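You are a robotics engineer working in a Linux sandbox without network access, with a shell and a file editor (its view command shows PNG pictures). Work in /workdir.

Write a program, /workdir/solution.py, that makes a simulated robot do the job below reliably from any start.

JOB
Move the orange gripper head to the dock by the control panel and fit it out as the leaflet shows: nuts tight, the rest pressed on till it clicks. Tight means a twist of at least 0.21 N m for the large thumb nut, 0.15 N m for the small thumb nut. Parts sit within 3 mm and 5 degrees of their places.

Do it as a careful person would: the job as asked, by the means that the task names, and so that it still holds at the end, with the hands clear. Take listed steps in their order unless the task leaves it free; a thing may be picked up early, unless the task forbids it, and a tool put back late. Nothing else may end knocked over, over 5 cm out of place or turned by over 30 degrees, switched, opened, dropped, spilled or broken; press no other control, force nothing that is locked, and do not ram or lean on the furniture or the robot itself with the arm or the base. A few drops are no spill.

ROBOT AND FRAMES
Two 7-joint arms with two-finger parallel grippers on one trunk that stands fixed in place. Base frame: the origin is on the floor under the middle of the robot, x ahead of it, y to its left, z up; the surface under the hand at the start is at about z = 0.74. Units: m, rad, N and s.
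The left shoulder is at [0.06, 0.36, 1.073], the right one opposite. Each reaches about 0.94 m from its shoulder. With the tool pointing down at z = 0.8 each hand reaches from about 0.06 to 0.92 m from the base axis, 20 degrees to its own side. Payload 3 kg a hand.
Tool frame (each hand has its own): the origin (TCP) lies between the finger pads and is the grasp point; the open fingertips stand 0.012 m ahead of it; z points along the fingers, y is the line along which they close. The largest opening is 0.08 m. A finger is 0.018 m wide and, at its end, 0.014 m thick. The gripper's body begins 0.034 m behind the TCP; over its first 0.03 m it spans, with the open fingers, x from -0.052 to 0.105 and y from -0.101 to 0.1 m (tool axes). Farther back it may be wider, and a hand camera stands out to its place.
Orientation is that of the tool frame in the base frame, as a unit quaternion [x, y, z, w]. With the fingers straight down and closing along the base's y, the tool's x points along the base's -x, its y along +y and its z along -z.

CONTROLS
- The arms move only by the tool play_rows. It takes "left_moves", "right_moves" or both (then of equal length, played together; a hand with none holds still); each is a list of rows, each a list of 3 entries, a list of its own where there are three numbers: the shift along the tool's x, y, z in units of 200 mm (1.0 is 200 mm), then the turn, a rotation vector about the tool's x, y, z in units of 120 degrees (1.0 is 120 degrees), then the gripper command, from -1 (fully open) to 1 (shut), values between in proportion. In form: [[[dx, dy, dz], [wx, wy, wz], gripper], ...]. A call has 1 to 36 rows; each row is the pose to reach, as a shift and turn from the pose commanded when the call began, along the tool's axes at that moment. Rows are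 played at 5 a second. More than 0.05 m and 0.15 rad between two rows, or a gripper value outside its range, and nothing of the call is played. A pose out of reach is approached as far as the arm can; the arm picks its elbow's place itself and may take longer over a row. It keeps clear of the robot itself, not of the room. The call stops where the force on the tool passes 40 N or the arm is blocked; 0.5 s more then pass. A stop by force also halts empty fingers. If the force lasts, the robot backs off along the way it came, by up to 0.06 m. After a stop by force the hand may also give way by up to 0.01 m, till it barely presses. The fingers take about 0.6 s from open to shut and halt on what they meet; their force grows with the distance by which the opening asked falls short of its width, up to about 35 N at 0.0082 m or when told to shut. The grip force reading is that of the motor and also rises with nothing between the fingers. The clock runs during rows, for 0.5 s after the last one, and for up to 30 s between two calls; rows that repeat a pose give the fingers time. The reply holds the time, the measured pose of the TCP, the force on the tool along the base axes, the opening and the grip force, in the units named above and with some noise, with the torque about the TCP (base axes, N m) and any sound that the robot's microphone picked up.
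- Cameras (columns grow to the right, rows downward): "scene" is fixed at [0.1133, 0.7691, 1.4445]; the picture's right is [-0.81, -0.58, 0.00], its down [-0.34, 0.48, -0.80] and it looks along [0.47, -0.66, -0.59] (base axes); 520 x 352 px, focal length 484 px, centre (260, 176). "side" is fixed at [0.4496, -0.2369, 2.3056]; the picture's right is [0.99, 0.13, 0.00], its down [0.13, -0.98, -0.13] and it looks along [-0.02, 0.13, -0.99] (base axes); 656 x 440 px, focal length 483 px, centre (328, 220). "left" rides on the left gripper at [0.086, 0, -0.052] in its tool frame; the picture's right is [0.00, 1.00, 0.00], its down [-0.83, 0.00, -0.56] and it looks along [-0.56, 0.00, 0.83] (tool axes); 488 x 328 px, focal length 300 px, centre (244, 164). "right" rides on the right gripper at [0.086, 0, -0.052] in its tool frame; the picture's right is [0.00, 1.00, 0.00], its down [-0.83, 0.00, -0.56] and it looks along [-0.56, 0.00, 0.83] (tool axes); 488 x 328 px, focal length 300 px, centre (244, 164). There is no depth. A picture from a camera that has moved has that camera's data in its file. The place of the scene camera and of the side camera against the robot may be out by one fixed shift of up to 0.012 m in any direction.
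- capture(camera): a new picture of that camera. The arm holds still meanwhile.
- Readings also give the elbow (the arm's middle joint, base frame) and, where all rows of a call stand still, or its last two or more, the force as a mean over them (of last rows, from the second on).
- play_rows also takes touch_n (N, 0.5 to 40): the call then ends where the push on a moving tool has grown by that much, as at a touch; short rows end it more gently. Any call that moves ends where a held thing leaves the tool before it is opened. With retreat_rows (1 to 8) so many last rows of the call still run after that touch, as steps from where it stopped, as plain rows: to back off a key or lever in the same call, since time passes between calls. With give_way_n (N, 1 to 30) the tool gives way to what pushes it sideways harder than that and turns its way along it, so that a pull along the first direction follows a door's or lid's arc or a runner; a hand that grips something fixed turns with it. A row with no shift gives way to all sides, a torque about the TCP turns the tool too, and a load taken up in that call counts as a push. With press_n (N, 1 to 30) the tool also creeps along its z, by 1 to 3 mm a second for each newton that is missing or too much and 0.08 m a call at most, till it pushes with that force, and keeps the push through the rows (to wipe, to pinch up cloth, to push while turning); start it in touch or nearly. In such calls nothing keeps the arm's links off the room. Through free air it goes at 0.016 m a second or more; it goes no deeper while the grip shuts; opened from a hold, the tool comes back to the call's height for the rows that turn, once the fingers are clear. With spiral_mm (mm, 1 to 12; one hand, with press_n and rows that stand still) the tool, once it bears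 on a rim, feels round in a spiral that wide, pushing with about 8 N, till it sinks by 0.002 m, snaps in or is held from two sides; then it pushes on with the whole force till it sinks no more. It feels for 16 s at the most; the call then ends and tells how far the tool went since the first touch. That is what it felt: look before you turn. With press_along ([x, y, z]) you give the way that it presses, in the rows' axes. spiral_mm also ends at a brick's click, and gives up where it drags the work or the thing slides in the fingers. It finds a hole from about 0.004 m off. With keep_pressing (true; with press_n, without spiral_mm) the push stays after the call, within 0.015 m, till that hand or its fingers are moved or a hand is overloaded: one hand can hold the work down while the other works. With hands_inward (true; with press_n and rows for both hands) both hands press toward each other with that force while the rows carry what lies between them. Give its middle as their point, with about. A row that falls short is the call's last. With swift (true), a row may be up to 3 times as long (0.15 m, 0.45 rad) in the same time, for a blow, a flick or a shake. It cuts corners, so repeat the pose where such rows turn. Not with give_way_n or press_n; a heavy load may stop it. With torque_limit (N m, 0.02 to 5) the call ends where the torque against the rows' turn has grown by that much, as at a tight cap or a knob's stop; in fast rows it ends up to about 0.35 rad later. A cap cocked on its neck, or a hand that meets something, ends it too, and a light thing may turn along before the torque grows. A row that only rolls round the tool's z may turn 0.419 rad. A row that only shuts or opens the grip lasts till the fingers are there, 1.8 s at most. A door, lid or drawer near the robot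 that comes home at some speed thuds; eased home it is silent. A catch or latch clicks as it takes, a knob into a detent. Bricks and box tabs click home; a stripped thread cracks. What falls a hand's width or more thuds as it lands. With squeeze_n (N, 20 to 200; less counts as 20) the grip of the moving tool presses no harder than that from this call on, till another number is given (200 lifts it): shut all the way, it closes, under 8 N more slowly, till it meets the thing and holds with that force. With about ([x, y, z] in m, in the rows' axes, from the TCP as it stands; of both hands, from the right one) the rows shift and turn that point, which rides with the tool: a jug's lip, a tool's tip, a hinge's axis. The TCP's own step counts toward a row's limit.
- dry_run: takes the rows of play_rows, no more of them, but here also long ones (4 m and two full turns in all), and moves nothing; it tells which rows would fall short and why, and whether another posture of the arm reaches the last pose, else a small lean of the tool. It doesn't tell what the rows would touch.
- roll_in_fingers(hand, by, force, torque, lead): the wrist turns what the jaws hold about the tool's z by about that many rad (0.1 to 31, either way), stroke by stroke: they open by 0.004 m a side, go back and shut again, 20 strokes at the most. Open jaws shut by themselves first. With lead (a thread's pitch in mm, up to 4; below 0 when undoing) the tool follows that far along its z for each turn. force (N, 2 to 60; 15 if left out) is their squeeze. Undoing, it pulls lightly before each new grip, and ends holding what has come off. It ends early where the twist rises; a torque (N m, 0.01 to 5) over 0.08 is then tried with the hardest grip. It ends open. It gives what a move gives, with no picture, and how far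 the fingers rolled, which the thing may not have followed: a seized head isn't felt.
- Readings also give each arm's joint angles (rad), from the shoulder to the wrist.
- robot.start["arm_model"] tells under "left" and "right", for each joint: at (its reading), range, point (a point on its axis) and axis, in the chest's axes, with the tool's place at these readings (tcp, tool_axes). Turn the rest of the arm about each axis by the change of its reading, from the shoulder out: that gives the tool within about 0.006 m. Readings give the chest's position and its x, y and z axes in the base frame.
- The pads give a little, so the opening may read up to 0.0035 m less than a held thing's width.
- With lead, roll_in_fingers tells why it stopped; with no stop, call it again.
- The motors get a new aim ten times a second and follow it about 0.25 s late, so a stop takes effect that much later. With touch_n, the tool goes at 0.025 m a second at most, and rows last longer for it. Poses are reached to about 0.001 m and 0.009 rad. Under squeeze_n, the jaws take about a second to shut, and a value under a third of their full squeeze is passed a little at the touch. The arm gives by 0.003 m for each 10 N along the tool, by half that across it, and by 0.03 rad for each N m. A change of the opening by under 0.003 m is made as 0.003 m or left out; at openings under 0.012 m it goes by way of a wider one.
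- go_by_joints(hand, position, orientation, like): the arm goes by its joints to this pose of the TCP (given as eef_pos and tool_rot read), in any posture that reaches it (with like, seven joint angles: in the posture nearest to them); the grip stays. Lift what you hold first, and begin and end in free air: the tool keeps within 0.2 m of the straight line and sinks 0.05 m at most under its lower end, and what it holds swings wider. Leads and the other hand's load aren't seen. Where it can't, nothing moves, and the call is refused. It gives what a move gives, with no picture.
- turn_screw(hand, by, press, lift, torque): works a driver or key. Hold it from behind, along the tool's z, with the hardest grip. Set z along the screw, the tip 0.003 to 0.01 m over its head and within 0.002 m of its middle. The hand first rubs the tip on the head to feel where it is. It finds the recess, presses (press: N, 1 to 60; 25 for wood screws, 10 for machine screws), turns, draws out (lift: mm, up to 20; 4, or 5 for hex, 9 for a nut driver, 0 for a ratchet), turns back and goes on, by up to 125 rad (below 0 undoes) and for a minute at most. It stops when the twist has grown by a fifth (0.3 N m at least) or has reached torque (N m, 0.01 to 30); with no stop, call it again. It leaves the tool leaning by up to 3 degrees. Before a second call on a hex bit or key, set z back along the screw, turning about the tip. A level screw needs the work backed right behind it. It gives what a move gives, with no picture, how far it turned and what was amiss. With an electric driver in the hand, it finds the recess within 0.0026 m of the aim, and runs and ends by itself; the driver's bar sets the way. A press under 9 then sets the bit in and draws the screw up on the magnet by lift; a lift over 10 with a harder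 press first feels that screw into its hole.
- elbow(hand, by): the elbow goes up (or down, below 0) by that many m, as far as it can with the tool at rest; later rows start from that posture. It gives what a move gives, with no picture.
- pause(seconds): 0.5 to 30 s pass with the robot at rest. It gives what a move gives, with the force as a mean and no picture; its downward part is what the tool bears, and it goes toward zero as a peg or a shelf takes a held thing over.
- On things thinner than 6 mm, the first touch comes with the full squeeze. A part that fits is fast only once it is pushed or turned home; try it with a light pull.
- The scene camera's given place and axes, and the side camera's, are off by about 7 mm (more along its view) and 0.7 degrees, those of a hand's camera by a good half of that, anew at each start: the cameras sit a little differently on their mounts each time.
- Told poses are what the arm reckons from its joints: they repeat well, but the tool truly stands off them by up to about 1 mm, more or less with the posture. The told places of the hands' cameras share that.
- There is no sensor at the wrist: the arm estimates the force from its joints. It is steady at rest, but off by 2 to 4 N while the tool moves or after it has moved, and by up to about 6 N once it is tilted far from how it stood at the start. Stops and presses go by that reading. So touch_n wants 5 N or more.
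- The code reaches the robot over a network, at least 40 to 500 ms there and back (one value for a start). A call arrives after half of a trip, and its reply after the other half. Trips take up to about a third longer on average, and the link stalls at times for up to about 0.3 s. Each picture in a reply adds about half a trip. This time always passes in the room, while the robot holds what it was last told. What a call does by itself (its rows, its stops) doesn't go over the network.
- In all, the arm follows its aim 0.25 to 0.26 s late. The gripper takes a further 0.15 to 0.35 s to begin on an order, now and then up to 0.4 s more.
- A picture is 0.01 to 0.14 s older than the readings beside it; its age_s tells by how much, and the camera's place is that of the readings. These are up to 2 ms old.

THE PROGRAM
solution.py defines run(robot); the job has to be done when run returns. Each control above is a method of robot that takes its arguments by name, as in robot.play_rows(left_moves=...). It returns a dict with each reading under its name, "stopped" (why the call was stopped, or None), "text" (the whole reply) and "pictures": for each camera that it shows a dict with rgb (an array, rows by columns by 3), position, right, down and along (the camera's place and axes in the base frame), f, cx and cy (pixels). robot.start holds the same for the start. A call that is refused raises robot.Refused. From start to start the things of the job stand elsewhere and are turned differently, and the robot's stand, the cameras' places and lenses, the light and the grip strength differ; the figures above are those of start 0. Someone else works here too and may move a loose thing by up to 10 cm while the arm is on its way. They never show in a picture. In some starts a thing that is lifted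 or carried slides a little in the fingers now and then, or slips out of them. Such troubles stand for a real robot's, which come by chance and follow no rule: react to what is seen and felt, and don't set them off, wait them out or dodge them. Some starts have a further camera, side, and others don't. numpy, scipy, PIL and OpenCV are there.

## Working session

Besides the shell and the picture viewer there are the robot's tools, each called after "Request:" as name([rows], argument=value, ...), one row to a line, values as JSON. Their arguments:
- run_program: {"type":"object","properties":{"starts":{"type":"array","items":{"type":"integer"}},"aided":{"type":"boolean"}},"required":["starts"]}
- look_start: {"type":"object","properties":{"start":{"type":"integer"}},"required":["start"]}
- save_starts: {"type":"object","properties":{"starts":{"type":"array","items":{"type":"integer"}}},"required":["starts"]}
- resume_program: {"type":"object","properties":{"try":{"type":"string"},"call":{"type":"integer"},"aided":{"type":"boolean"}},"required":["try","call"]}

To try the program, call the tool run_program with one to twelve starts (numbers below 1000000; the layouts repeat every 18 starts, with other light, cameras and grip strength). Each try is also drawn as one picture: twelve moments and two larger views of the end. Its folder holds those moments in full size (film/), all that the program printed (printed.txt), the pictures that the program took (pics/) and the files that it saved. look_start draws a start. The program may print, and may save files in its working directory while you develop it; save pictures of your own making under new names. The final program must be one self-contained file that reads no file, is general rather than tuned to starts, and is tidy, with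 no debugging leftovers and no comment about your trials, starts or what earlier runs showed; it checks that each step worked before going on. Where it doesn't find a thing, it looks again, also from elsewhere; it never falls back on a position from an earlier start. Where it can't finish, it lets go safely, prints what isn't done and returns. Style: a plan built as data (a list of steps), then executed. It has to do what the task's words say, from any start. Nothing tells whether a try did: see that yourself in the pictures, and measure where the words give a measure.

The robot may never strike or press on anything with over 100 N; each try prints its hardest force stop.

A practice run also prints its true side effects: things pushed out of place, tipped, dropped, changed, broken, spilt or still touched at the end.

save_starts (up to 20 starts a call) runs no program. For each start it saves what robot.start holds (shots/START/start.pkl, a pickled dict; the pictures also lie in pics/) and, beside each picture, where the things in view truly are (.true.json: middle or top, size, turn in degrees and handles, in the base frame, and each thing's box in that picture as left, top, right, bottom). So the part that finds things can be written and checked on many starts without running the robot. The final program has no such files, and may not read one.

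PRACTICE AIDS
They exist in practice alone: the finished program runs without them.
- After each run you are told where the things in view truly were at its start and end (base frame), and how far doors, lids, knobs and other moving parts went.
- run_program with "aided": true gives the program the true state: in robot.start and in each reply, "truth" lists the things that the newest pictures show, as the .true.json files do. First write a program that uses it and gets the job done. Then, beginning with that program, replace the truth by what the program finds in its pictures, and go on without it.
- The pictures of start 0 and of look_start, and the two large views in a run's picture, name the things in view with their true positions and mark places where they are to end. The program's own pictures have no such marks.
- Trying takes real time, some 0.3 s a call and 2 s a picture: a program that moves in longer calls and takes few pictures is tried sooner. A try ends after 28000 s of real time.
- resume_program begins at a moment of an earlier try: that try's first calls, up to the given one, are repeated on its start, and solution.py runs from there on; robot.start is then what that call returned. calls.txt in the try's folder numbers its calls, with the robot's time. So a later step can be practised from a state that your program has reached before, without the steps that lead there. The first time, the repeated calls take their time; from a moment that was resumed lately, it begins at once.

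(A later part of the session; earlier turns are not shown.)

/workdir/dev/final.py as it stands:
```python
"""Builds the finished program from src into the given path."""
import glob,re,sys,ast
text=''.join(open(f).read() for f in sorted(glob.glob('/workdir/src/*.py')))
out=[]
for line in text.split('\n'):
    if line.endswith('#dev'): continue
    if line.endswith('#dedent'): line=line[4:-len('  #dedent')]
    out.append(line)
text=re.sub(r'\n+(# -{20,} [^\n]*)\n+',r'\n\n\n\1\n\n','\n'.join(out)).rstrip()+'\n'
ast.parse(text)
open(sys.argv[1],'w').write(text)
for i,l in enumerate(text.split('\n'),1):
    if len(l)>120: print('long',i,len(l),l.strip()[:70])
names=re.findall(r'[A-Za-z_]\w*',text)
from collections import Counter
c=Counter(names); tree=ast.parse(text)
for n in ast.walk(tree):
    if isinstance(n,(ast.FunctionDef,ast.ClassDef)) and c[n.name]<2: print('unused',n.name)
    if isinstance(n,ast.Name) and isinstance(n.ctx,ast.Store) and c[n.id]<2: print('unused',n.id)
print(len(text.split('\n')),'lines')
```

```bash
cd /workdir; ls runs/022_start212 runs/022_start212/film; python3 dev/final.py tmp/final.py; sed -n 1,520p tmp/final.py
```

```text
runs/022_start212:
calls.txt
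film
film.png
log.pkl
notes.txt
pics
printed.txt
solution.py

runs/022_start212/film:
00_0s.png
01_40s.png
02_102s.png
03_179s.png
04_254s.png
05_357s.png
06_558s.png
07_768s.png
08_961s.png
09_1125s.png
10_1387s.png
11_1572s.png
1936 lines
"""Mount the orange gripper head on the dock and fit it out as the leaflet shows.

Both hand cameras are first calibrated on the dock's yellow marks. Every part is
then found by colour, measured by fitting its edges, measured again in the fingers,
and set in its place under force control. Lengths are in metres, angles in radians,
and a pose is a 4 x 4 matrix in the base frame.
"""
import itertools
import math
from contextlib import suppress
from dataclasses import dataclass, replace
from functools import cached_property

import cv2
import numpy as np
from scipy import ndimage
from scipy.optimize import least_squares
from scipy.spatial.transform import Rotation

TABLE = 0.74
DOCK_TOP = TABLE + 0.020


class Trouble(Exception):
    """An attempt at a step did not work out."""


# ---------------------------------------------------------------- geometry

def pose(position=(0, 0, 0), rotvec=(0, 0, 0)):
    result = np.eye(4)
    result[:3, :3] = Rotation.from_rotvec(np.array(rotvec, float)).as_matrix()
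    result[:3, 3] = position
    return result


def level(x, y, z, yaw=0.0):
    return pose((x, y, z), (0, 0, yaw))


def raised(frame, height):
    return level(0, 0, height) @ frame


def at_height(frame, z):
    return raised(frame, z - frame[2, 3])


def apply(frame, points):
    return np.asarray(points) @ frame[:3, :3].T + frame[:3, 3]


def inverse(frame):
    return np.linalg.inv(frame)


def rotvec_of(frame):
    return Rotation.from_matrix(frame[:3, :3]).as_rotvec()


def yaw_of(frame):
    return math.atan2(-frame[0, 1], frame[1, 1])


def tilt_of(frame):
    """The angle between the frame's z axis and the vertical, up or down."""
    return math.acos(min(1.0, abs(frame[2, 2])))


def wrap(angle, period=2 * math.pi):
    return (angle + period / 2) % period - period / 2


def length(vector):
    return float(np.linalg.norm(vector))


def apart(a, b):
    """The distance between two poses, seen from above."""
    return length(a[:2, 3] - b[:2, 3])


DOWN = pose(rotvec=(0, math.pi, 0))


def tool_at(x, y, z, yaw=0.0, lean=0.0):
    """The tool pointing down; at yaw 0 its camera is on the robot's side, and a lean raises the camera."""
    return level(x, y, z, yaw) @ DOWN @ pose(rotvec=(0, lean, 0))


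def straightened(tool):
    return tool_at(*tool[:3, 3], yaw_of(tool))


# ---------------------------------------------------------------- shapes

# Colour weights that are high inside a thing and low beside it; ANY takes every change of colour.
ANY, DARK, YELLOW = (0, 0, 0), (-0.33, -0.33, -0.33), (0.7, 0.3, -1.0)
BLUE, ORANGE = (-0.8, -0.2, 1.0), (0.8, -0.6, -0.2)


def millimetres(values):
    return np.array(values, float) / 1000


def block(x, y, z):
    """The corners of a box, from its ranges in mm."""
    return millimetres(list(itertools.product(x, y, z)))


def ring(radius, z, x=0, y=0, count=36):
    angles = np.linspace(0, 2 * math.pi, count, endpoint=False)
    return millimetres(np.column_stack([x + radius * np.cos(angles), y + radius * np.sin(angles),
                                        np.full(count, z)]))


def turned(*profile, x=0, y=0):
    """Points on a convex round piece, from pairs of radius and height in mm."""
    return np.vstack([ring(radius, z, x, y) for radius, z in profile])


def rounded(corners, radius):
    directions = np.array([d for d in itertools.product((-1, -0.4, 0, 0.4, 1), repeat=3) if max(map(abs, d)) == 1])
    directions = directions / np.linalg.norm(directions, axis=1, keepdims=True)
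    inner = corners - np.sign(corners - corners.mean(0)) * radius / 1000
    return (inner[:, None] + directions * radius / 1000).reshape(-1, 3)


def flat(z, *corners):
    return millimetres([(x, y, z) for x, y in corners])


@dataclass(eq=False)
class Edge:
    """A closed line to look for: a flat loop (anticlockwise as it is seen) or the outline of a convex piece."""
    points: np.ndarray
    tint: tuple
    solid: bool = False
    hidden_by: tuple = ()


@dataclass(eq=False)
class Kind:
    """A kind of part. Its frame lies in the middle of its foot, with z up.

    pieces are convex, each with a colour; the first is the one to recognise it and to grip it by.
    more_edges help to tell how it lies when it has fallen over.
    """
    name: str
    pieces: list
    colours: list
    edges: list
    width: float = 0.0
    grip_point: tuple = (0, 0, 0)
    symmetry: int = 24
    more_edges: tuple = ()

    @property
    def round(self):
        return self.symmetry > 2

    @cached_property
    def spins(self):
        """Turns about its axis that leave it looking the same."""
        return [level(0, 0, 0, 2 * math.pi * i / self.symmetry) for i in range(self.symmetry)]

    @cached_property
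    def points(self):
        return np.vstack(self.pieces)

    @cached_property
    def height(self):
        return self.points[:, 2].max()

    @cached_property
    def middles(self):
        return np.array([(piece.min(0) + piece.max(0)) / 2 for piece in self.pieces])

    @cached_property
    def centre(self):
        """The middle of what it is recognised by."""
        return self.middles[:1 if self.round else 2].mean(0)

    @cached_property
    def safe_tilt(self):
        """A tilt from which it falls back onto its foot."""
        return 0.7 * math.atan2(self.points[self.points[:, 2] == 0, 0].max(), 0.6 * self.height)


@dataclass(eq=False)
class Part:
    kind: Kind
    frame: np.ndarray
    score: float = 1.0

    @property
    def pieces(self):
        return [apply(self.frame, piece) for piece in self.kind.pieces]

    @property
    def middle(self):
        return apply(self.frame, (0, 0, self.kind.height / 2))

    @property
    def bottom(self):
        return apply(self.frame, self.kind.points)[:, 2].min()

    @property
    def upright(self):
        return self.frame[2, 2] > math.cos(0.12)

    @property
    def standing(self):
        """Whether it stands upright on the bench itself."""
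        return self.upright and abs(self.frame[2, 3] - TABLE) < 0.003

    @property
    def edges(self):
        return [*self.kind.edges, *(() if self.upright else self.kind.more_edges)]


def make_nut(name, diameter, height, foot, bore):
    body, collar = turned((diameter / 2, 4), (diameter / 2, height)), turned((foot / 2, 0), (foot / 2, 4))
    edges = [Edge(body, YELLOW, True, (collar,)), Edge(collar, YELLOW, True, (body,))]
    top, bottom = ring(bore / 2, height), ring(bore / 2, 0)[::-1]
    return Kind(name, [body, collar, top, bottom], ["yellow", "yellow", "dark", "dark"], edges,
                diameter / 1000, (0, 0, 0.019), more_edges=(Edge(top, DARK), Edge(bottom, DARK)))


def make_tip():
    body = turned((8, 0), (8, 32), (6.2, 34))
    return Kind("black finger tip", [body], ["black"], [Edge(body, DARK, True)], 0.016, (0, 0, 0.027))


def make_coupling():
    sleeve, neck, cap = turned((9, 0), (9, 26)), turned((7.5, 26), (7.5, 34)), turned((7, 34), (7, 37.3))
    edges = [Edge(sleeve, BLUE, True, (neck, cap)), Edge(cap, BLUE, True, (sleeve,))]
    return Kind("blue air coupling", [sleeve, neck, cap], ["blue", "any", "blue"], edges, 0.018, (0, 0, 0.029))


def make_pusher():
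    cap, foot = turned((16.2, 31), (16.2, 39), (15.2, 40)), turned((9, 0), (9, 16))
    spring = turned((7, 16), (7, 31))
    edges = [Edge(cap, YELLOW, True, (foot, spring)), Edge(foot, DARK, True, (cap, spring))]
    return Kind("yellow part pusher", [cap, foot, spring], ["yellow", "dark", "any"], edges, 0.032, (0, 0, 0.036))


def make_finger():
    top = flat(14, (-25, -39), (-9.5, -39), (-9.5, -11), (25, -11), (25, 11), (-9.5, 11), (-9.5, 39), (-25, 39))
    pins = tuple(turned((4, 14), (4, 28), x=-17, y=y) for y in (-30, 30))
    pieces = [block((-9.5, 25), (-11, 11), (0, 14)), block((-25, -9.5), (-39, 39), (0, 14)), *pins]
    holes = [(3, -2), (3.5, 14)]
    edges = [Edge(top, ANY, False, pins), *(Edge(ring(radius, 14, x), DARK, False, pins) for radius, x in holes)]
    more = [Edge(piece, ANY, True, tuple(other for other in pieces if other is not piece)) for piece in pieces]
    more += [Edge(ring(radius, 0, x)[::-1], DARK) for radius, x in holes]
    return Kind("gripper finger", pieces, ["any"] * 4, edges, 0.022, (0.005, 0, 0.015), 1, tuple(more))


def make_head():
    body = rounded(block((-69, 69), (-28, 28), (0, 55)), 3)
    bar = block((-16, 16), (-84, 84), (0, 8))
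    ends = tuple(block((69 * s, 108 * s), (-15, 15), (0, 30)) for s in (-1, 1))
    jaws = tuple(block((14.5 * s, 69 * s), (-11, 11), (55, 61)) for s in (-1, 1))
    studs = tuple(turned((3, 61), (3, 87), x=58 * s) for s in (-1, 1))
    pins = (turned((4.5, 55), (4.5, 68)), *(turned((2.5, 61), (2.5, 68), x=42 * s) for s in (-1, 1)))
    nipples = tuple(turned((3.5, 30), (3.5, 43), x=93 * s) for s in (-1, 1))
    edges = [Edge(body, ORANGE, True, (*jaws, *studs, *ends)),
             Edge(flat(8, (-16, -84), (16, -84), (16, 84), (-16, 84)), ANY, False, (body,))]
    edges += [Edge(ring(4.5, 8, y=68 * s), DARK, False, (body,)) for s in (-1, 1)]
    edges += [Edge(jaw, tuple(-w for w in ORANGE), True, (*studs, *pins)) for jaw in jaws]
    pieces = [body, bar, *ends, *jaws, *studs, *pins, *nipples]
    colours = ["orange"] + ["any"] * (len(pieces) - 3) + ["yellow"] * 2
    return Kind("orange gripper head", pieces, colours, edges, 0.056, (0, 0, 0.049), 2)


def make_dock():
    """The dock's frame lies in the middle of its top."""
    marks = [flat(0, (-6, -17), (6, -17), (6, 17), (-6, 17)) + middle for middle in MARK_MIDDLES]
    tabs = [block((55 * s, 85 * s), (85 * t, 104 * t), (-20, -15)) for s in (-1, 1) for t in (-1, 1)]
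    pieces = [block((-95, 95), (-85, 85), (-20, 0)), *tabs, *(turned((4, 0), (4, 21), x=x) for x in (-68, 68))]
    return Kind("dock", pieces + marks, ["any"] * len(pieces) + ["yellow"] * 4,
                [Edge(mark, (0.6, 0.5, -0.3)) for mark in marks])


def make_panel():
    """The control panel, whose screen leans back; its frame lies on the bench under the screen's middle."""
    screen = apply(pose((0, 0, 0.0885), (0, -0.89, 0)), flat(0, (-85, -130), (85, -130), (85, 130), (-85, 130)))
    pieces = [block((x, x + 5), (-131, 131), (0, min(158, 93 + 1.235 * x))) for x in range(-54, 75, 5)]
    return Kind("control panel", pieces, ["any"] * len(pieces), [Edge(screen, ANY)])


def make_tray():
    pieces = [block((-90, 90), (-62, 62), (0, 12)), block((-82, 82), (-82, 82), (0, 6)),
              *(turned((4, 12), (4, 22), x=x) for x in (-68, 68))]
    return Kind("tray", pieces, ["any"] * 4, [Edge(flat(12, (-90, -62), (90, -62), (90, 62), (-90, 62)), DARK)])


MARK_MIDDLES = millimetres(list(itertools.product((-88, 88), (-67, 67), (0,))))
DOCK, HEAD, FINGER = make_dock(), make_head(), make_finger()
PUSHER, TIP, COUPLING = make_pusher(), make_tip(), make_coupling()
LARGE_NUT = make_nut("large thumb nut", 30, 20, 20, 8)
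SMALL_NUT = make_nut("small thumb nut", 21, 18, 14, 6)
SMALL_KINDS = (LARGE_NUT, SMALL_NUT, FINGER, PUSHER, TIP, COUPLING)
# The rest of the station, in the dock's frame.
FIXTURES = [Part(make_panel(), level(0.215, -0.05, -0.02)), Part(make_tray(), level(-0.03, 0.31, -0.02))]


def finger_pieces(opening):
    """The robot's own two fingers, in the tool frame."""
    half = opening * 500
    pieces = []
    for s in (-1, 1):
        pieces.append(block((-9, 9), (half * s, (half + 14.5) * s), (-6, 12)))
        pieces.append(np.vstack([block((-9, 9), ((half + 8) * s, (half + 14.5) * s), (-6,)),
                                 block((-10, 10), ((half + 10) * s, (half + 27) * s), (-34, -24))]))
    return pieces


# ---------------------------------------------------------------- arms

CAMERA_LEAN = 0.5975
CAMERA_ON_TOOL = pose((0.0865, 0.0, -0.0526), (0, -CAMERA_LEAN, 0)) @ level(0, 0, 0, math.pi / 2)
UPPER_ARM, FOREARM, FOREARM_KINK, HAND_LENGTH = 0.326, 0.393, 0.21, 0.207
WRIST_OFFSET, WRIST_RADIUS = 0.088, 0.062
FULL_OPENING = 0.08
SHUT = 0.0
REACH = 0.7
WRIST_RANGE = 2.65
TRAVEL_Z = 0.95
EASY_JOINTS = [-0.44, -0.68, 0.0, 2.75, 0.0, 1.06, -0.44]


class Arm:
    """One arm with its gripper and its camera."""

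    def __init__(self, robot, name):
        self.robot, self.name = robot, name
        self.side = 1 if name == "left" else -1
        self.shoulder = np.array([0.06, 0.36 * self.side, 1.073])
        self.home = tool_at(0.36, 0.5 * self.side, 1.05)
        self.asked_opening = FULL_OPENING
        self.mount = np.eye(4)
        self.bench_tones = None
        self.load, self.load_width = None, 0.0
        self.heard = ""
        self.note(robot.start)

    def note(self, reply):
        self.pose = pose(reply[self.name + "_eef_pos"],
                         Rotation.from_quat(reply[self.name + "_tool_rot"]).as_rotvec())
        self.opening = reply[self.name + "_opening"]
        self.joints = reply[self.name + "_joint angles"]
        self.heard += str(reply.get("heard", ""))
        self.leant = "leant on" in reply.get("text", "")
        return reply

    @property
    def carried(self):
        """The load in the base frame; self.load has it in the tool frame."""
        return Part(self.load.kind, self.pose @ self.load.frame)

    @property
    def holding(self):
        return self.load is not None and abs(self.opening - self.load_width) < 0.003

    @property
    def contorted(self):
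        return abs(self.joints[2]) > 1.2 or abs(self.joints[4]) > 2.2 or self.joints[5] < -0.3

    def is_at(self, tool, within):
        error = inverse(tool) @ self.pose
        return length(error[:3, 3]) < within and length(rotvec_of(error)) < 0.05

    def reach(self, tool):
        """The line from the shoulder to the end of the forearm, for this pose."""
        line = apply(tool, (0, 0, -HAND_LENGTH)) - self.shoulder
        outward = line - (line @ tool[:3, 2]) * tool[:3, 2]
        return line - WRIST_OFFSET * outward / length(outward)

    def within_reach(self, tool, spare=0.0):
        line = self.reach(tool)
        return pose(-max(0.0, length(line) - REACH + spare) * line * (1, 1, 0) / length(line[:2])) @ tool

    def bearing(self, frame):
        x, y, _ = frame[:3, 3] - self.shoulder
        return math.atan2(y, x)

    def wrist(self, tool):
        """How far this pose turns the wrist from the middle of its range."""
        return wrap(yaw_of(tool) - self.bearing(tool) + self.side * math.pi / 4)

    def forearm(self, tool):
        """The forearm's frame for this pose, with the elbow up: x points to the wrist and z upwards."""
        x, y, z = self.reach(tool)
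        span = length((x, y, z))
        corner = math.acos(np.clip((span ** 2 + FOREARM ** 2 - UPPER_ARM ** 2) / (2 * span * FOREARM), -1, 1))
        slope = corner + FOREARM_KINK - math.asin(z / span)
        return level(0, 0, 0, math.atan2(y, x)) @ pose(rotvec=(0, slope, 0))

    def wrist_gap(self, tool, cloud):
        """The least gap between the points and the wrist, a drum that lies square to the forearm and the tool."""
        axis = np.cross(tool[:3, 2], self.forearm(tool)[:3, 0])
        axis /= length(axis) + 1e-9
        offsets = cloud - apply(tool, (0, 0, -HAND_LENGTH)) - WRIST_OFFSET * np.cross(tool[:3, 2], axis)
        offsets -= np.clip(offsets @ axis, -0.07, 0.07)[:, None] * axis
        return np.linalg.norm(offsets, axis=1).min(initial=1.0) - WRIST_RADIUS

    def strain(self, tool):
        """How awkward this pose is for the arm; the tool had best bend down from the forearm, in its plane."""
        stretch, wrist = length(self.reach(tool)), self.wrist(tool)
        if stretch > REACH or abs(wrist) > WRIST_RANGE:
            return math.inf
        forearm = self.forearm(tool)
        _, aside, up = tool[:3, 2] @ forearm[:3, :3]
        if tilt_of(tool) > 0.1:
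            x, y, _ = forearm[:3, 0] @ tool[:3, :3]
            wrist += wrap(math.atan2(-y, -x) + self.side * math.pi / 4 - wrist)
        excesses = np.array([stretch - 0.625, abs(wrist) - WRIST_RANGE, up, abs(aside) - 0.5])
        return 0.03 * wrist ** 2 + 3 * tilt_of(tool) + np.maximum(0, excesses) @ (20, 40, 30, 30)

    def raise_elbow(self):
        """Bring the elbow back up if it has drifted to one side."""
        if abs(self.joints[2]) > 0.4:
            with suppress(self.robot.Refused):
                self.note(self.robot.elbow(hand=self.name, by=0.3))

    def unwind(self):
        """Take up an easy posture again, at the home pose."""
        with suppress(self.robot.Refused):
            self.note(self.robot.go_by_joints(hand=self.name, position=self.home[:3, 3].tolist(), like=EASY_JOINTS,
                                              orientation=Rotation.from_matrix(self.home[:3, :3]).as_quat().tolist()))

    def rows(self, steps, **options):
        """Play steps, each a pose relative to the commanded one and an opening."""
        rows = [[(step[:3, 3] / 0.2).tolist(), (rotvec_of(step) / math.radians(120)).tolist(),
                 1 - 2 * float(opening) / FULL_OPENING] for step, opening in steps]
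        self.asked_opening = steps[-1][1]
        return self.note(self.robot.play_rows(**{self.name + "_moves": rows}, **options))

    def path(self, start, goal, stride):
        """Poses on the straight line to goal, the wrist turning the way that its range allows."""
        shift = goal[:3, 3] - start[:3, 3]
        swing = (self.wrist(goal) + self.bearing(goal)) - (self.wrist(start) + self.bearing(start))
        if abs(wrap(swing)) < 0.5:
            swing = wrap(swing)
        rest = rotvec_of(inverse(level(0, 0, 0, swing) @ start) @ goal)
        count = max(1, math.ceil(length(shift) / stride), math.ceil((abs(swing) + length(rest)) / 0.135))
        poses = []
        for part in np.arange(1, count + 1) / count:
            frame = level(0, 0, 0, swing * part) @ start @ pose(rotvec=rest * part)
            frame[:3, 3] = start[:3, 3] + shift * part
            poses.append(frame)
        return poses

    def follow(self, stops, stride=0.04, **options):
        """Move through stops, each a pose and an opening; tells whether nothing stopped the hand."""
        steps, last = [], self.pose
        for frame, opening in stops:
            steps += [(between, opening) for between in self.path(last, frame, stride)]
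            last = frame
        while steps:
            back = inverse(self.pose)
            turns = [length(rotvec_of(back @ frame)) for frame, _ in steps[:36]]
            count = next((i for i, turn in enumerate(turns) if turn > 2.8), len(turns))
            if self.rows([(back @ frame, opening) for frame, opening in steps[:count]], **options)["stopped"]:
                return False
            steps = steps[count:]
            if steps:
                steps[:1] = [(between, steps[0][1]) for between in self.path(self.pose, steps[0][0], 0.048)]
        return True

    def move(self, goal, stride=0.04, **options):
        return self.follow([(goal, self.asked_opening)], stride, **options)

    def settle(self, goal, within=0.0004):
        """Move to goal and take out what the arm falls short by; tells whether it got there freely."""
        for _ in range(4):
            if not self.move(goal, 0.012) or self.leant:
                return False
            error = inverse(goal) @ self.pose
            if length(error[:2, 3]) < within and abs(error[2, 3]) < 0.0015 and length(rotvec_of(error)) < 0.008:
                break
        return length(error[:3, 3]) < 0.002 and length(rotvec_of(error)) < 0.02

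    def grip(self, opening):
        self.rows([(np.eye(4), opening)])

    def feel_in(self, force):
        """Push down, feeling round for the hole."""
        self.rows([(np.eye(4), self.asked_opening)] * 2, press_n=force, spiral_mm=4)

    def press(self, force):
        self.rows([(np.eye(4), self.asked_opening)] * 12, press_n=force)

    def roll(self, angle, thread):
        """One stroke in the fingers; tells whether the twist rose."""
        reply = self.note(self.robot.roll_in_fingers(hand=self.name, by=angle, force=15, torque=1.3 * thread.torque,
                                                     lead=1000 * thread.pitch))
        self.asked_opening = self.opening
        return "twist" in (reply["stopped"] or "")

    def aimed_at(self, point, distance, yaw, lean):
        """The tool pose whose camera has the point in its middle, pulled within reach."""
        tool = tool_at(0, 0, 0, yaw, lean)
        tool[:3, 3] = np.asarray(point) - apply(tool @ CAMERA_ON_TOOL, (0, 0, distance))
        return self.within_reach(tool, 0.04)

    def look(self):
        return Shot(self.robot.capture(camera=self.name)["pictures"][self.name], self)


# ---------------------------------------------------------------- pictures

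def disc(radius):
    return cv2.getStructuringElement(cv2.MORPH_ELLIPSE, (2 * radius + 1, 2 * radius + 1))


class Shot:
    """A hand camera's picture, with the pose of the tool that it was taken from."""
```

```bash
cd /workdir; sed -n 520,1010p tmp/final.py
```

```text
    def __init__(self, picture, arm):
        self.arm, self.opening = arm, arm.opening
        self.rgb = np.asarray(picture["rgb"], np.float32)
        self.focal = picture["f"]
        self.centre = np.array([picture["cx"], picture["cy"]]) - 0.5
        axes = np.column_stack([picture["right"], picture["down"], picture["along"]])
        self.tool = pose(rotvec=Rotation.from_matrix(axes).as_rotvec()) @ inverse(CAMERA_ON_TOOL)
        self.tool[:3, 3] = arm.pose[:3, 3]
        self.ignored = np.zeros(self.rgb.shape[:2], np.uint8)

    @property
    def camera(self):
        return self.tool @ CAMERA_ON_TOOL @ self.arm.mount

    def project(self, points):
        camera = self.camera
        local = (np.asarray(points) - camera[:3, 3]) @ camera[:3, :3]
        return self.centre + self.focal * local[..., :2] / np.maximum(local[..., 2:], 1e-3)

    def rays(self, pixels):
        flat = (np.asarray(pixels, float) - self.centre) / self.focal
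        return np.concatenate([flat, np.ones_like(flat[..., :1])], -1) @ self.camera[:3, :3].T

    def on_plane(self, pixels, z):
        rays, origin = self.rays(pixels), self.camera[:3, 3]
        return origin + rays * (z - origin[2]) / np.minimum(rays[..., 2:], -1e-3)

    def hull(self, points):
        return cv2.convexHull(self.project(points).astype(np.float32))[:, 0]

    def outside(self, pixels, points, margin):
        """Which pixels lie clear of the convex piece that the points span."""
        hull = self.hull(points)
        return np.array([cv2.pointPolygonTest(hull, (float(u), float(v)), True) < -margin for u, v in pixels], bool)

    def shows(self, pixels, margin=4):
        """Which pixels lie inside the picture and clear of the robot's fingers."""
        size = np.array(self.rgb.shape[1::-1])
        return ((pixels > margin) & (pixels < size - 1 - margin)).all(-1) & (self.sample(self.blind, pixels) == 0)

    @staticmethod
    def sample(image, pixels, how=cv2.INTER_LINEAR):
        grid = np.asarray(pixels, np.float32).reshape(len(pixels), -1, 2)
        values = cv2.remap(image, grid[..., 0], grid[..., 1], how, borderMode=cv2.BORDER_REPLICATE)
        return values.reshape(np.shape(pixels)[:-1] + image.shape[2:])

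    def paint(self, pieces, corner=0, shape=None):
        """A mask of the pieces, over the whole picture or a window of it."""
        mask = np.zeros(shape or self.rgb.shape[:2], np.uint8)
        for points in pieces:
            corners = np.clip(self.hull(points) - corner, -20000, 20000)
            cv2.fillConvexPoly(mask, np.round(corners * 8).astype(np.int32), 1, shift=3)
        return mask

    @cached_property
    def blind(self):
        mask = self.paint([apply(self.tool, piece) for piece in finger_pieces(self.opening)])
        return cv2.dilate(mask, disc(3))

    @cached_property
    def raw_tones(self):
        """Redness, blueness and brightness, all logarithmic."""
        red, green, blue = np.moveaxis(cv2.GaussianBlur(self.rgb, (0, 0), 0.7) + 4, 2, 0)
        return np.log(np.dstack([red / green, blue / green, (red + green + blue) / 3]))

    @cached_property
    def bench_tones(self):
        """The bench's tones: those known for this camera, or else of the yellowest wide and dull area."""
        tones = cv2.blur(self.raw_tones, (5, 5))[::3, ::3].reshape(-1, 3)
        guess = self.arm.bench_tones
        if guess is None:
            dull = tones[(tones[:, 2] > 3.9) & (abs(tones[:, 0]) < 0.3) & (abs(tones[:, 1] + 0.15) < 0.45)]
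            guess = np.median(dull[dull[:, 1] <= np.percentile(dull[:, 1], 30)], 0) if len(dull) else tones.mean(0)
        alike = (abs(tones - guess) < (0.06, 0.08, 0.6)).all(1)
        return np.median(tones[alike], 0) if alike.mean() > 0.1 else guess

    @cached_property
    def balanced(self):
        """The picture scaled so that the bench is a middling grey."""
        red, blue, bright = self.bench_tones
        return self.rgb * np.exp(np.float32([-red, 0, -blue]) + 4.8 - bright)

    @cached_property
    def masks(self):
        """Colours, judged against the bench."""
        tones = self.raw_tones - self.bench_tones
        red, blue, bright = np.moveaxis(cv2.blur(tones, (3, 3)), 2, 0)
        bench = (abs(red) < 0.05) & (blue > -0.13) & (blue < 0.05) & (bright > -1.3) & (self.rgb.min(2) < 235)
        weight = (bench & (abs(bright) < 0.7)).astype(np.float32)
        light = cv2.GaussianBlur(weight * bright, (0, 0), 20) / (cv2.GaussianBlur(weight, (0, 0), 20) + 0.02)
        red, blue, bright = np.moveaxis(tones, 2, 0)
        bright = bright - light
        bench &= (bright > -0.8) & (bright < 0.25)
        masks = {"bench": bench, "any": ~bench, "dark": bright < -0.6,
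                 "yellow": (blue < -0.25) & (red > -0.2) & (red < 0.45) & (bright > -1.5),
                 "orange": (red > 0.5) & (bright > -1.2),
                 "blue": (blue > 0.42) & (red < -0.15) & (bright > -1.4),
                 "black": (bright < -0.9) & (abs(blue - 0.1) < 0.4)}
        return {name: (mask & (self.blind == 0)).astype(np.uint8) for name, mask in masks.items()}

    def discount(self, parts, colour):
        """Ignore the known parts that might pass for this colour, and count the dock's bare top as bench."""
        dock = parts[0]
        pieces = [pair for part in parts for pair in zip(part.pieces, part.kind.colours)]
        others = cv2.dilate(self.paint([piece for piece, _ in pieces[1:]]), disc(2))
        top = cv2.erode(self.paint([dock.pieces[0][1::2]]), disc(2)) > (others | self.blind)
        alike = [piece for piece, shade in pieces if colour != "yellow" or shade == colour]
        self.ignored = cv2.dilate(self.paint(alike), disc(2)) & ~top
        if top.sum() > 300:
            bare = top & (abs(self.raw_tones - np.median(self.raw_tones[top], 0) + (0, 0, 0.2))
                          < (0.1, 0.12, 0.45)).all(2)
            for name, mask in self.masks.items():
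                mask[bare] = name == "bench"
        for mask in self.masks.values():
            mask[self.ignored > 0] = 0

    def blobs(self, colour, least=25, known=0):
        """The patches of one colour outside the known mask, each as an array of pixels."""
        mask = cv2.morphologyEx(self.masks[colour] * (known == 0), cv2.MORPH_CLOSE, disc(1))
        _, labels, stats, _ = cv2.connectedComponentsWithStats(cv2.morphologyEx(mask, cv2.MORPH_OPEN, disc(1)))
        return [np.argwhere(labels == label)[:, ::-1].astype(float)
                for label in range(1, len(stats)) if stats[label, cv2.CC_STAT_AREA] >= least]


# ---------------------------------------------------------------- fitting edges

# The spread of a value that a fit is not to change.
FIXED = 1e-4


def edge_samples(shot, frame, edges, covers=()):
    """Visible points along the edges in the thing's frame, with their inward normals in the picture and tints."""
    samples = []
    for edge in edges:
        corners = edge.points
        if edge.solid:
            pixels = shot.project(apply(frame, corners)).astype(np.float32)
            corners = corners[cv2.convexHull(pixels, clockwise=True, returnPoints=False)[:, 0]]
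        elif cv2.contourArea(shot.project(apply(frame, corners)).astype(np.float32), oriented=True) > 0:
            continue
        corners = np.vstack([corners, corners[:1]])
        pixels = shot.project(apply(frame, corners))
        run = np.r_[0, np.cumsum(np.linalg.norm(np.diff(pixels, axis=0), axis=1))]
        stops = np.linspace(0, run[-1], int(np.clip(run[-1] / 3, 16, 110)), endpoint=False)
        points, before, after = (np.column_stack([np.interp(stops + shift, run, c, period=run[-1]) for c in corners.T])
                                 for shift in (0, -1.5, 1.5))
        pixels = shot.project(apply(frame, points))
        along = shot.project(apply(frame, after)) - shot.project(apply(frame, before))
        along /= np.linalg.norm(along, axis=1, keepdims=True) + 1e-9
        keep = shot.shows(pixels)
        for piece in [apply(frame, piece) for piece in edge.hidden_by] + list(covers):
            keep &= shot.outside(pixels, piece, 1.5)
        samples.append(np.hstack([points, along[:, ::-1] * (1, -1), np.tile(edge.tint, (len(points), 1))])[keep])
    return np.vstack(samples + [np.zeros((0, 8))])


def seek_edges(shot, frame, samples, reach):
    """The strongest edge within reach pixels across each sample, and whether there is one."""
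    pixels, normals, tints = shot.project(apply(frame, samples[:, :3])), samples[:, 3:5], samples[:, 5:]
    offsets = np.arange(-reach - 1, reach + 1.01, 0.25)
    across = pixels[:, None] + offsets[:, None] * normals[:, None]
    sideways = (normals[:, ::-1] * (1, -1))[:, None]
    profile = sum(shot.sample(shot.balanced, across + k * sideways, cv2.INTER_CUBIC) for k in (-1, 0, 1)) / 3
    change, offsets = profile[:, 6:] - profile[:, :-6], offsets[3:-3]
    strength = np.where(tints.any(1)[:, None], (change * tints[:, None]).sum(2), np.linalg.norm(change, axis=2) / 2)
    padded = np.pad(strength, ((0, 0), (1, 1)), constant_values=np.inf)
    peaks = (strength >= padded[:, :-2]) & (strength >= padded[:, 2:])
    best = np.clip(np.argmax(peaks * strength * np.exp(-0.5 * (offsets / reach) ** 2), 1), 1, len(offsets) - 2)
    rows = np.arange(len(best))
    left, middle, right = (strength[rows, best + k] for k in (-1, 0, 1))
    offset = offsets[best] + 0.25 * np.clip((left - right) / (2 * (left - 2 * middle + right) - 1e-6), -1, 1)
    return pixels + offset[:, None] * normals, peaks[rows, best] & (middle > 7)


def fit_edges(shots, edges, place, spread, reaches, covers=()):
    """Find the parameters for which place(parameters, shot) lays the edges onto those in the pictures.

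    They start at zero and are expected within their spread. Also gives the share of
    the visible edges that was found where it should be.
    """
    spread = np.asarray(spread, float)
    scaled, share = np.zeros(len(spread)), 0.0
    for reach in reaches:
        seen, total = [], 0
        for shot in shots:
            frame = place(scaled * spread, shot)
            samples = edge_samples(shot, frame, edges, covers)
            total += len(samples)
            if len(samples):
                pixels, found = seek_edges(shot, frame, samples, reach)
                seen.append((shot, samples[found], pixels[found]))
        if sum(len(samples) for _, samples, _ in seen) < 8:
            return scaled * spread, 0.0
        scale = max(0.5, reach / 4)

        def misses(values):
            return np.concatenate([((shot.project(apply(frame, samples[:, :3])) - pixels) * samples[:, 3:5]).sum(1)
                                   for shot, samples, pixels in seen for frame in [place(values * spread, shot)]])

        def cost(values):
            miss = misses(values) / scale
            return np.r_[0.5 * np.sign(miss) * np.sqrt(np.log1p(miss ** 2)), values]

        scaled = least_squares(cost, scaled, max_nfev=12, ftol=1e-4, diff_step=None).x
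        share = np.sum(abs(misses(scaled)) < 1.2) / total
    return scaled * spread, float(share)


def nudged(frame, change, pivot=(0, 0, 0)):
    """The frame shifted and turned (about a pivot of its own) along the base's axes."""
    middle = apply(frame, pivot)
    return pose(middle + change[:3], change[3:6]) @ pose(-middle) @ frame


def fit_pose(shots, edges, guess, shift, turn, reaches=(6, 3, 2), covers=()):
    """A thing's pose from its edges; shift and turn tell how far off the guess may be on each base axis."""
    pivot = edges[0].points.mean(0)
    spread = np.r_[np.broadcast_to(shift, 3), np.broadcast_to(turn, 3)]
    change, share = fit_edges(shots, edges, lambda values, _: nudged(guess, values, pivot), spread, reaches, covers)
    return nudged(guess, change, pivot), share


# ---------------------------------------------------------------- finding things

def find_dock(shots):
    """The dock's rough pose from the yellow marks on its corners, or None."""
    marks = []
    for shot in shots:
        for blob in shot.blobs("yellow", 60):
            spots = shot.on_plane(blob, DOCK_TOP)[:, :2].astype(np.float32)
            short, long = sorted(cv2.minAreaRect(spots)[1])
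            if 0.006 < short < 0.017 and 0.027 < long < 0.041:
                marks.append(spots.mean(0))
    best, best_count = None, 2
    for a, b in itertools.permutations(marks, 2):
        for i, j in itertools.combinations(range(4), 2):
            seen, known = b - a, (MARK_MIDDLES[j] - MARK_MIDDLES[i])[:2]
            yaw = wrap(math.atan2(seen[1], seen[0]) - math.atan2(known[1], known[0]))
            if abs(length(seen) - length(known)) > 0.012 or abs(yaw) > 0.5:
                continue
            dock = level(*(a + b) / 2, DOCK_TOP, yaw) @ pose(-(MARK_MIDDLES[i] + MARK_MIDDLES[j]) / 2)
            gaps = [min(length(mark - middle[:2]) for mark in marks) for middle in apply(dock, MARK_MIDDLES)]
            count = sum(1 - gap / 0.05 for gap in gaps if gap < 0.015)
            if count > best_count:
                best, best_count = dock, count
    return best


def calibrate(arm, shots, guess):
    """Fit how the camera sits on the hand, together with the dock's pose as this arm reckons it."""
    def place(values, _):
        arm.mount = pose(values[:3], values[3:6])
        return nudged(guess, values[6:])

    spread = [0.004, 0.004, 0.008] + [0.008] * 3 + [0.01, 0.01, 0.0005, 0.0005, 0.0005, 0.03]
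    values, share = fit_edges(shots, DOCK.edges, place, spread, (14, 10, 6, 3, 2, 2))
    return place(values, None), share


def find_fixtures(shots, dock):
    """The control panel and the tray, where their edges are seen beside the dock."""
    shift, turn = (0.004, 0.004, FIXED), (FIXED, FIXED, 0.02)
    fits = [Part(part.kind, *fit_pose(shots, part.kind.edges, dock @ part.frame, shift, turn)) for part in FIXTURES]
    return [part for part in fits if part.score > 0.25]


def find_head(shots):
    """The head's rough pose from its orange body, or None."""
    best, best_score = None, 0.0
    for shot in shots:
        for blob in shot.blobs("orange", 500):
            spots = shot.on_plane(blob, TABLE + 0.05)[:, :2].astype(np.float32)
            middle, sides, angle = cv2.minAreaRect(spots)
            yaw = math.radians(angle + (90 if sides[0] < sides[1] else 0))
            if 0.1 < max(sides) < 0.2 and 0.045 < min(sides) < 0.11:
                guess = level(*middle, TABLE + 0.006, yaw)
                frame, score = fit_head([shot], guess)
                score *= shot.shows(shot.project(apply(frame, HEAD.pieces[0]))).mean()
                if score > best_score:
                    best, best_score = frame, score
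    return best


def fit_head(shots, guess):
    rough, _ = fit_pose(shots, HEAD.edges[:1], guess, (0.01, 0.01, 0.004), 0.08, (16, 8))
    return fit_pose(shots, HEAD.edges, rough, 0.005, 0.08, (8, 5, 3, 2))


def likeness(shot, part):
    """How well the picture's colours match the part and the bare bench round it, from 0 to 1."""
    pieces = part.pieces
    pixels = shot.project(np.vstack(pieces))
    if shot.shows(pixels, 1).mean() < 0.9:
        return 0.0
    rim = max(4, round(np.ptp(pixels, axis=0).max() / 10))
    corner = np.maximum(pixels.min(0).astype(int) - rim - 2, 0)
    window = np.s_[corner[1]:int(pixels[:, 1].max()) + rim + 3, corner[0]:int(pixels[:, 0].max()) + rim + 3]
    masks = {name: mask[window] for name, mask in shot.masks.items()}
    inside, agreed = np.zeros_like(masks["any"]), np.zeros(masks["any"].shape)
    eye = shot.camera[:3, 3]
    for piece, colour in sorted(zip(pieces, part.kind.colours), key=lambda pair: -length(pair[0].mean(0) - eye)):
        area = shot.paint([piece], corner, inside.shape) > 0
        inside[area] = 1
        agreed[area] = 0.5 * masks["any"][area] + 0.5 * masks[colour][area]
    beside = cv2.dilate(inside, disc(rim + 1)) > cv2.dilate(inside, disc(1))
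    bare = min(1.0, (masks["bench"] | shot.ignored[window])[beside].mean() / 0.5)
    area = inside.sum() - 0.8 * (inside & shot.ignored[window]).sum()
    return bare * agreed.sum() / (area + masks[part.kind.colours[0]][beside].sum())


def placed_at(shot, kind, rest, pixel):
    """The part resting so on the bench that the piece to recognise it by is seen at this pixel."""
    middle = apply(rest, kind.centre)
    return Part(kind, pose(shot.on_plane(pixel, TABLE + middle[2]) - middle) @ rest)


def rests(kind):
    return [level(0, 0, 0, yaw) for yaw in ([0] if kind.round else np.arange(0, 2 * math.pi, math.pi / 12))]


def measured(shot, part, reaches=(5, 3, 2)):
    """The resting part, moved to where its edges are in the picture, with a score for the match."""
    turn = FIXED if part.kind.round and tilt_of(part.frame) < 0.1 else 0.15
    frame, share = fit_pose([shot], part.kind.edges, part.frame, (0.004, 0.004, FIXED), (FIXED, FIXED, turn), reaches)
    part = Part(part.kind, frame)
    part.score = likeness(shot, part) * min(1.0, 0.4 + 0.75 * share)
    return part


def find_parts(shot, fixed):
    """The small parts in a picture, apart from those that are fixed in place."""
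    known = cv2.dilate(shot.paint([piece for part in fixed for piece in part.pieces]), disc(3))
    found = []
    for colour in ("yellow", "blue", "black", "any"):
        for blob in shot.blobs(colour, known=known):
            size = np.ptp(shot.on_plane(blob, TABLE + 0.015), axis=0).max()
            if not (0.045 < size < 0.13 if colour == "any" else 0.01 < size < 0.08):
                continue
            options = [placed_at(shot, kind, rest, blob.mean(0))
                       for kind in SMALL_KINDS if kind.colours[0] == colour for rest in rests(kind)]
            for part in options:
                part.score = likeness(shot, part)
            options.sort(key=lambda part: -part.score)
            options = [measured(shot, part) for part in options[:2] if part.score > max(0.35, options[0].score - 0.2)]
            found += sorted(options, key=lambda part: -part.score)[:1]
    return [part for part in found if part.score > 0.45]


# ---------------------------------------------------------------- parts that may lie in any way

def lumps(shots, colour, near):
    """The middles of the things of this colour that the pictures agree on, those nearest to a point first."""
    steps = np.arange(-0.12, 0.121, 0.004)
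    grid = np.stack(np.meshgrid(near[0] + steps, near[1] + steps, TABLE + np.arange(0.002, 0.11, 0.004)), -1)
    ayes, noes = 0, 0
    for shot in shots:
        pixels = shot.project(grid)
        coloured = shot.sample(cv2.dilate(shot.masks[colour], disc(2)), pixels, cv2.INTER_NEAREST) > 0
        judged = shot.shows(pixels) & (shot.sample(shot.ignored, pixels, cv2.INTER_NEAREST) == 0)
        ayes, noes = ayes + (judged & coloured), noes + (judged & ~coloured)
    labels, count = ndimage.label((ayes >= 2) & (ayes > 3 * noes))
    cells = [grid[labels == label] for label in range(1, count + 1)]
    return sorted((lump.mean(0) for lump in cells if 40 < len(lump) < 4000), key=lambda spot: length(spot - near))


def orientations(kind):
    """Turns that cover all the ways in which a part may lie."""
    axes = [level(0, 0, 0, 2.4 * i) @ pose(rotvec=(0, math.acos(z), 0)) for i, z in enumerate(np.linspace(1, -1, 60))]
    return [axis @ yaw for axis in axes for yaw in rests(kind)[::2]]


def turn_between(a, b):
    """The angle between two parts of one kind."""
    if a.kind.round:
        return math.acos(np.clip(a.frame[:3, 2] @ b.frame[:3, 2], -1, 1))
    return length(rotvec_of(inverse(a.frame) @ b.frame))


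def matched(shots, kind, frame):
    return Part(kind, frame, np.mean([likeness(shot, Part(kind, frame)) for shot in shots]))


def climbed(shots, part):
    """The part, shifted and turned step by step to where its colours match best."""
    for size in (1, 1, 1, 0.5, 0.5, 0.25):
        for change in np.diag([0.003] * 3 + [0.15] * 3) * size:
            tries = [matched(shots, part.kind, nudged(part.frame, way * change, part.kind.centre)) for way in (1, -1)]
            part = max(part, *tries, key=lambda option: option.score)
    return part


def rested(shots, part):
    """The part where its edges are, set down on the bench or the dock, with a score for all of that."""
    kind = part.kind
    frame, share = fit_pose(shots, [*kind.edges, *kind.more_edges], part.frame, 0.003, 0.15, (5, 3, 2))
    part = matched(shots, kind, frame)
    gap = min((part.bottom - floor for floor in (TABLE, DOCK_TOP)), key=abs)
    part.score = (part.score + share) / 2 - 30 * min(abs(gap), 0.004)
    if part.standing:
        part.frame = level(*part.middle[:2], TABLE, yaw_of(frame))
    elif kind.round:
        x, y, z = frame[:3, 2]
        part.frame = level(*frame[:3, 3], math.atan2(y, x)) @ pose(rotvec=(0, math.acos(np.clip(z, -1, 1)), 0))
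    return part


def identify(shots, kind, near):
    """The part of this kind that close pictures show near a point, however it lies, or None."""
    for spot in lumps(shots, kind.colours[0], near)[:3]:
        guesses = sorted((matched(shots, kind, pose(spot) @ turn @ pose(-kind.centre)) for turn in orientations(kind)),
                         key=lambda guess: -guess.score)
        fits = []
        while guesses and len(fits) < 6:
            fits.append(rested(shots, climbed(shots, guesses[0])))
            guesses = [guess for guess in guesses if turn_between(guess, guesses[0]) > 0.9]
        best = max(fits, key=lambda fit: fit.score)
        for change in np.vstack([np.eye(6)[3:], -np.eye(6)[3:]]) * 0.25:
            again = rested(shots, Part(kind, nudged(best.frame, change, kind.centre)))
            best = max(best, again, key=lambda fit: fit.score)
        if best.score > 0.55:
            return best
    return None


def hints(shots, kind):
    """The places where wide pictures show something like a part of this kind, the likeliest first."""
    guesses = []
    for shot in shots:
        for blob in shot.blobs(kind.colours[0]):
            if 0.4 < np.ptp(shot.on_plane(blob, TABLE), axis=0).max() / np.ptp(kind.points, axis=0).max() < 2.2:
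                options = [placed_at(shot, kind, turn, blob.mean(0)) for turn in orientations(kind)]
                guesses.append((max(likeness(shot, part) for part in options),
                                shot.on_plane(blob.mean(0), TABLE + 0.015)))
    return [spot for score, spot in sorted(guesses, key=lambda guess: -guess[0]) if score > 0.35]


# ---------------------------------------------------------------- room for the hand

CORNER = np.array([0.15, -0.85])
COARSE, FINE = 0.01, 0.0025
LEVELS = np.arange(0, 0.28, 0.015)
VOXELS = np.stack(np.meshgrid(CORNER[0] + COARSE * np.arange(100), CORNER[1] + COARSE * np.arange(170),
                              TABLE + LEVELS, indexing="ij"), -1).astype(np.float32)


def hand_boxes(opening):
    """Boxes that cover the hand and all behind it: least and most x, least and most |y|, and most z."""
    half = opening * 500
    return millimetres([(-9, 9, half, half + 14.5, 12), (-10, 10, half, half + 21, -10),
                        (-10, 10, half, half + 27, -20), (-22, 22, -1, 101, -34), (-54, 0, -1, 17, -44),
                        (0, 108, -1, 14, -48), (-54, 108, -1, 35, -64), (-60, 60, -1, 60, -95)])


def load_box(load):
    x, y, z = np.vstack(load.pieces).T
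    return np.array([[x.min(), x.max(), -1, abs(y).max(), z.max()]])


def clearance(tool, boxes, cloud):
    """The least gap between each box on the tool and the points; below zero where they overlap."""
    x, y, z = ((cloud - tool[:3, 3]) @ tool[:3, :3]).T[:, :, None]
    gaps = np.maximum.reduce([boxes[:, 0] - x, x - boxes[:, 1], boxes[:, 2] - abs(y), abs(y) - boxes[:, 3],
                              z - boxes[:, 4]])
    return gaps.min(0, initial=0.05)


def near_hand(tool, cloud):
    """The points on the tops of things that a hand may meet; for a leaning hand, points on their sides too."""
    cloud = cloud[(abs(cloud[:, :2] - tool[:2, 3]) < 0.17 + 0.2 * tilt_of(tool)).all(1)]
    heights = tool[2, 3] + np.arange(0, 0.13, 0.03) if tilt_of(tool) > 0.1 else ()
    return np.vstack([cloud, *(cloud[cloud[:, 2] > z] * (1, 1, 0) + (0, 0, z) for z in heights)])


def screened(tool, point, cloud):
    """Whether something stands between the hand's camera and a part at this point."""
    line = (tool @ CAMERA_ON_TOOL)[:3, 3] - point
    run = length(line[:2]) + 1e-6
    along = (cloud[:, :2] - point[:2]) @ line[:2] / run
    over = cloud - point - np.minimum(along / run, 1)[:, None] * line
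    return bool(np.any((along > 0.018) & (np.hypot(over[:, 0], over[:, 1]) < 0.007) & (over[:, 2] > -0.003)))


def lowest(tool, boxes):
    """The height of the hand's lowest corner over the bench."""
    corners = [(x, y, box[4]) for box in boxes for x in box[:2] for y in (-box[3], box[3])]
    return apply(tool, corners)[:, 2].min() - TABLE


def tops(part):
    """Points that cover the top of each piece of the part."""
```

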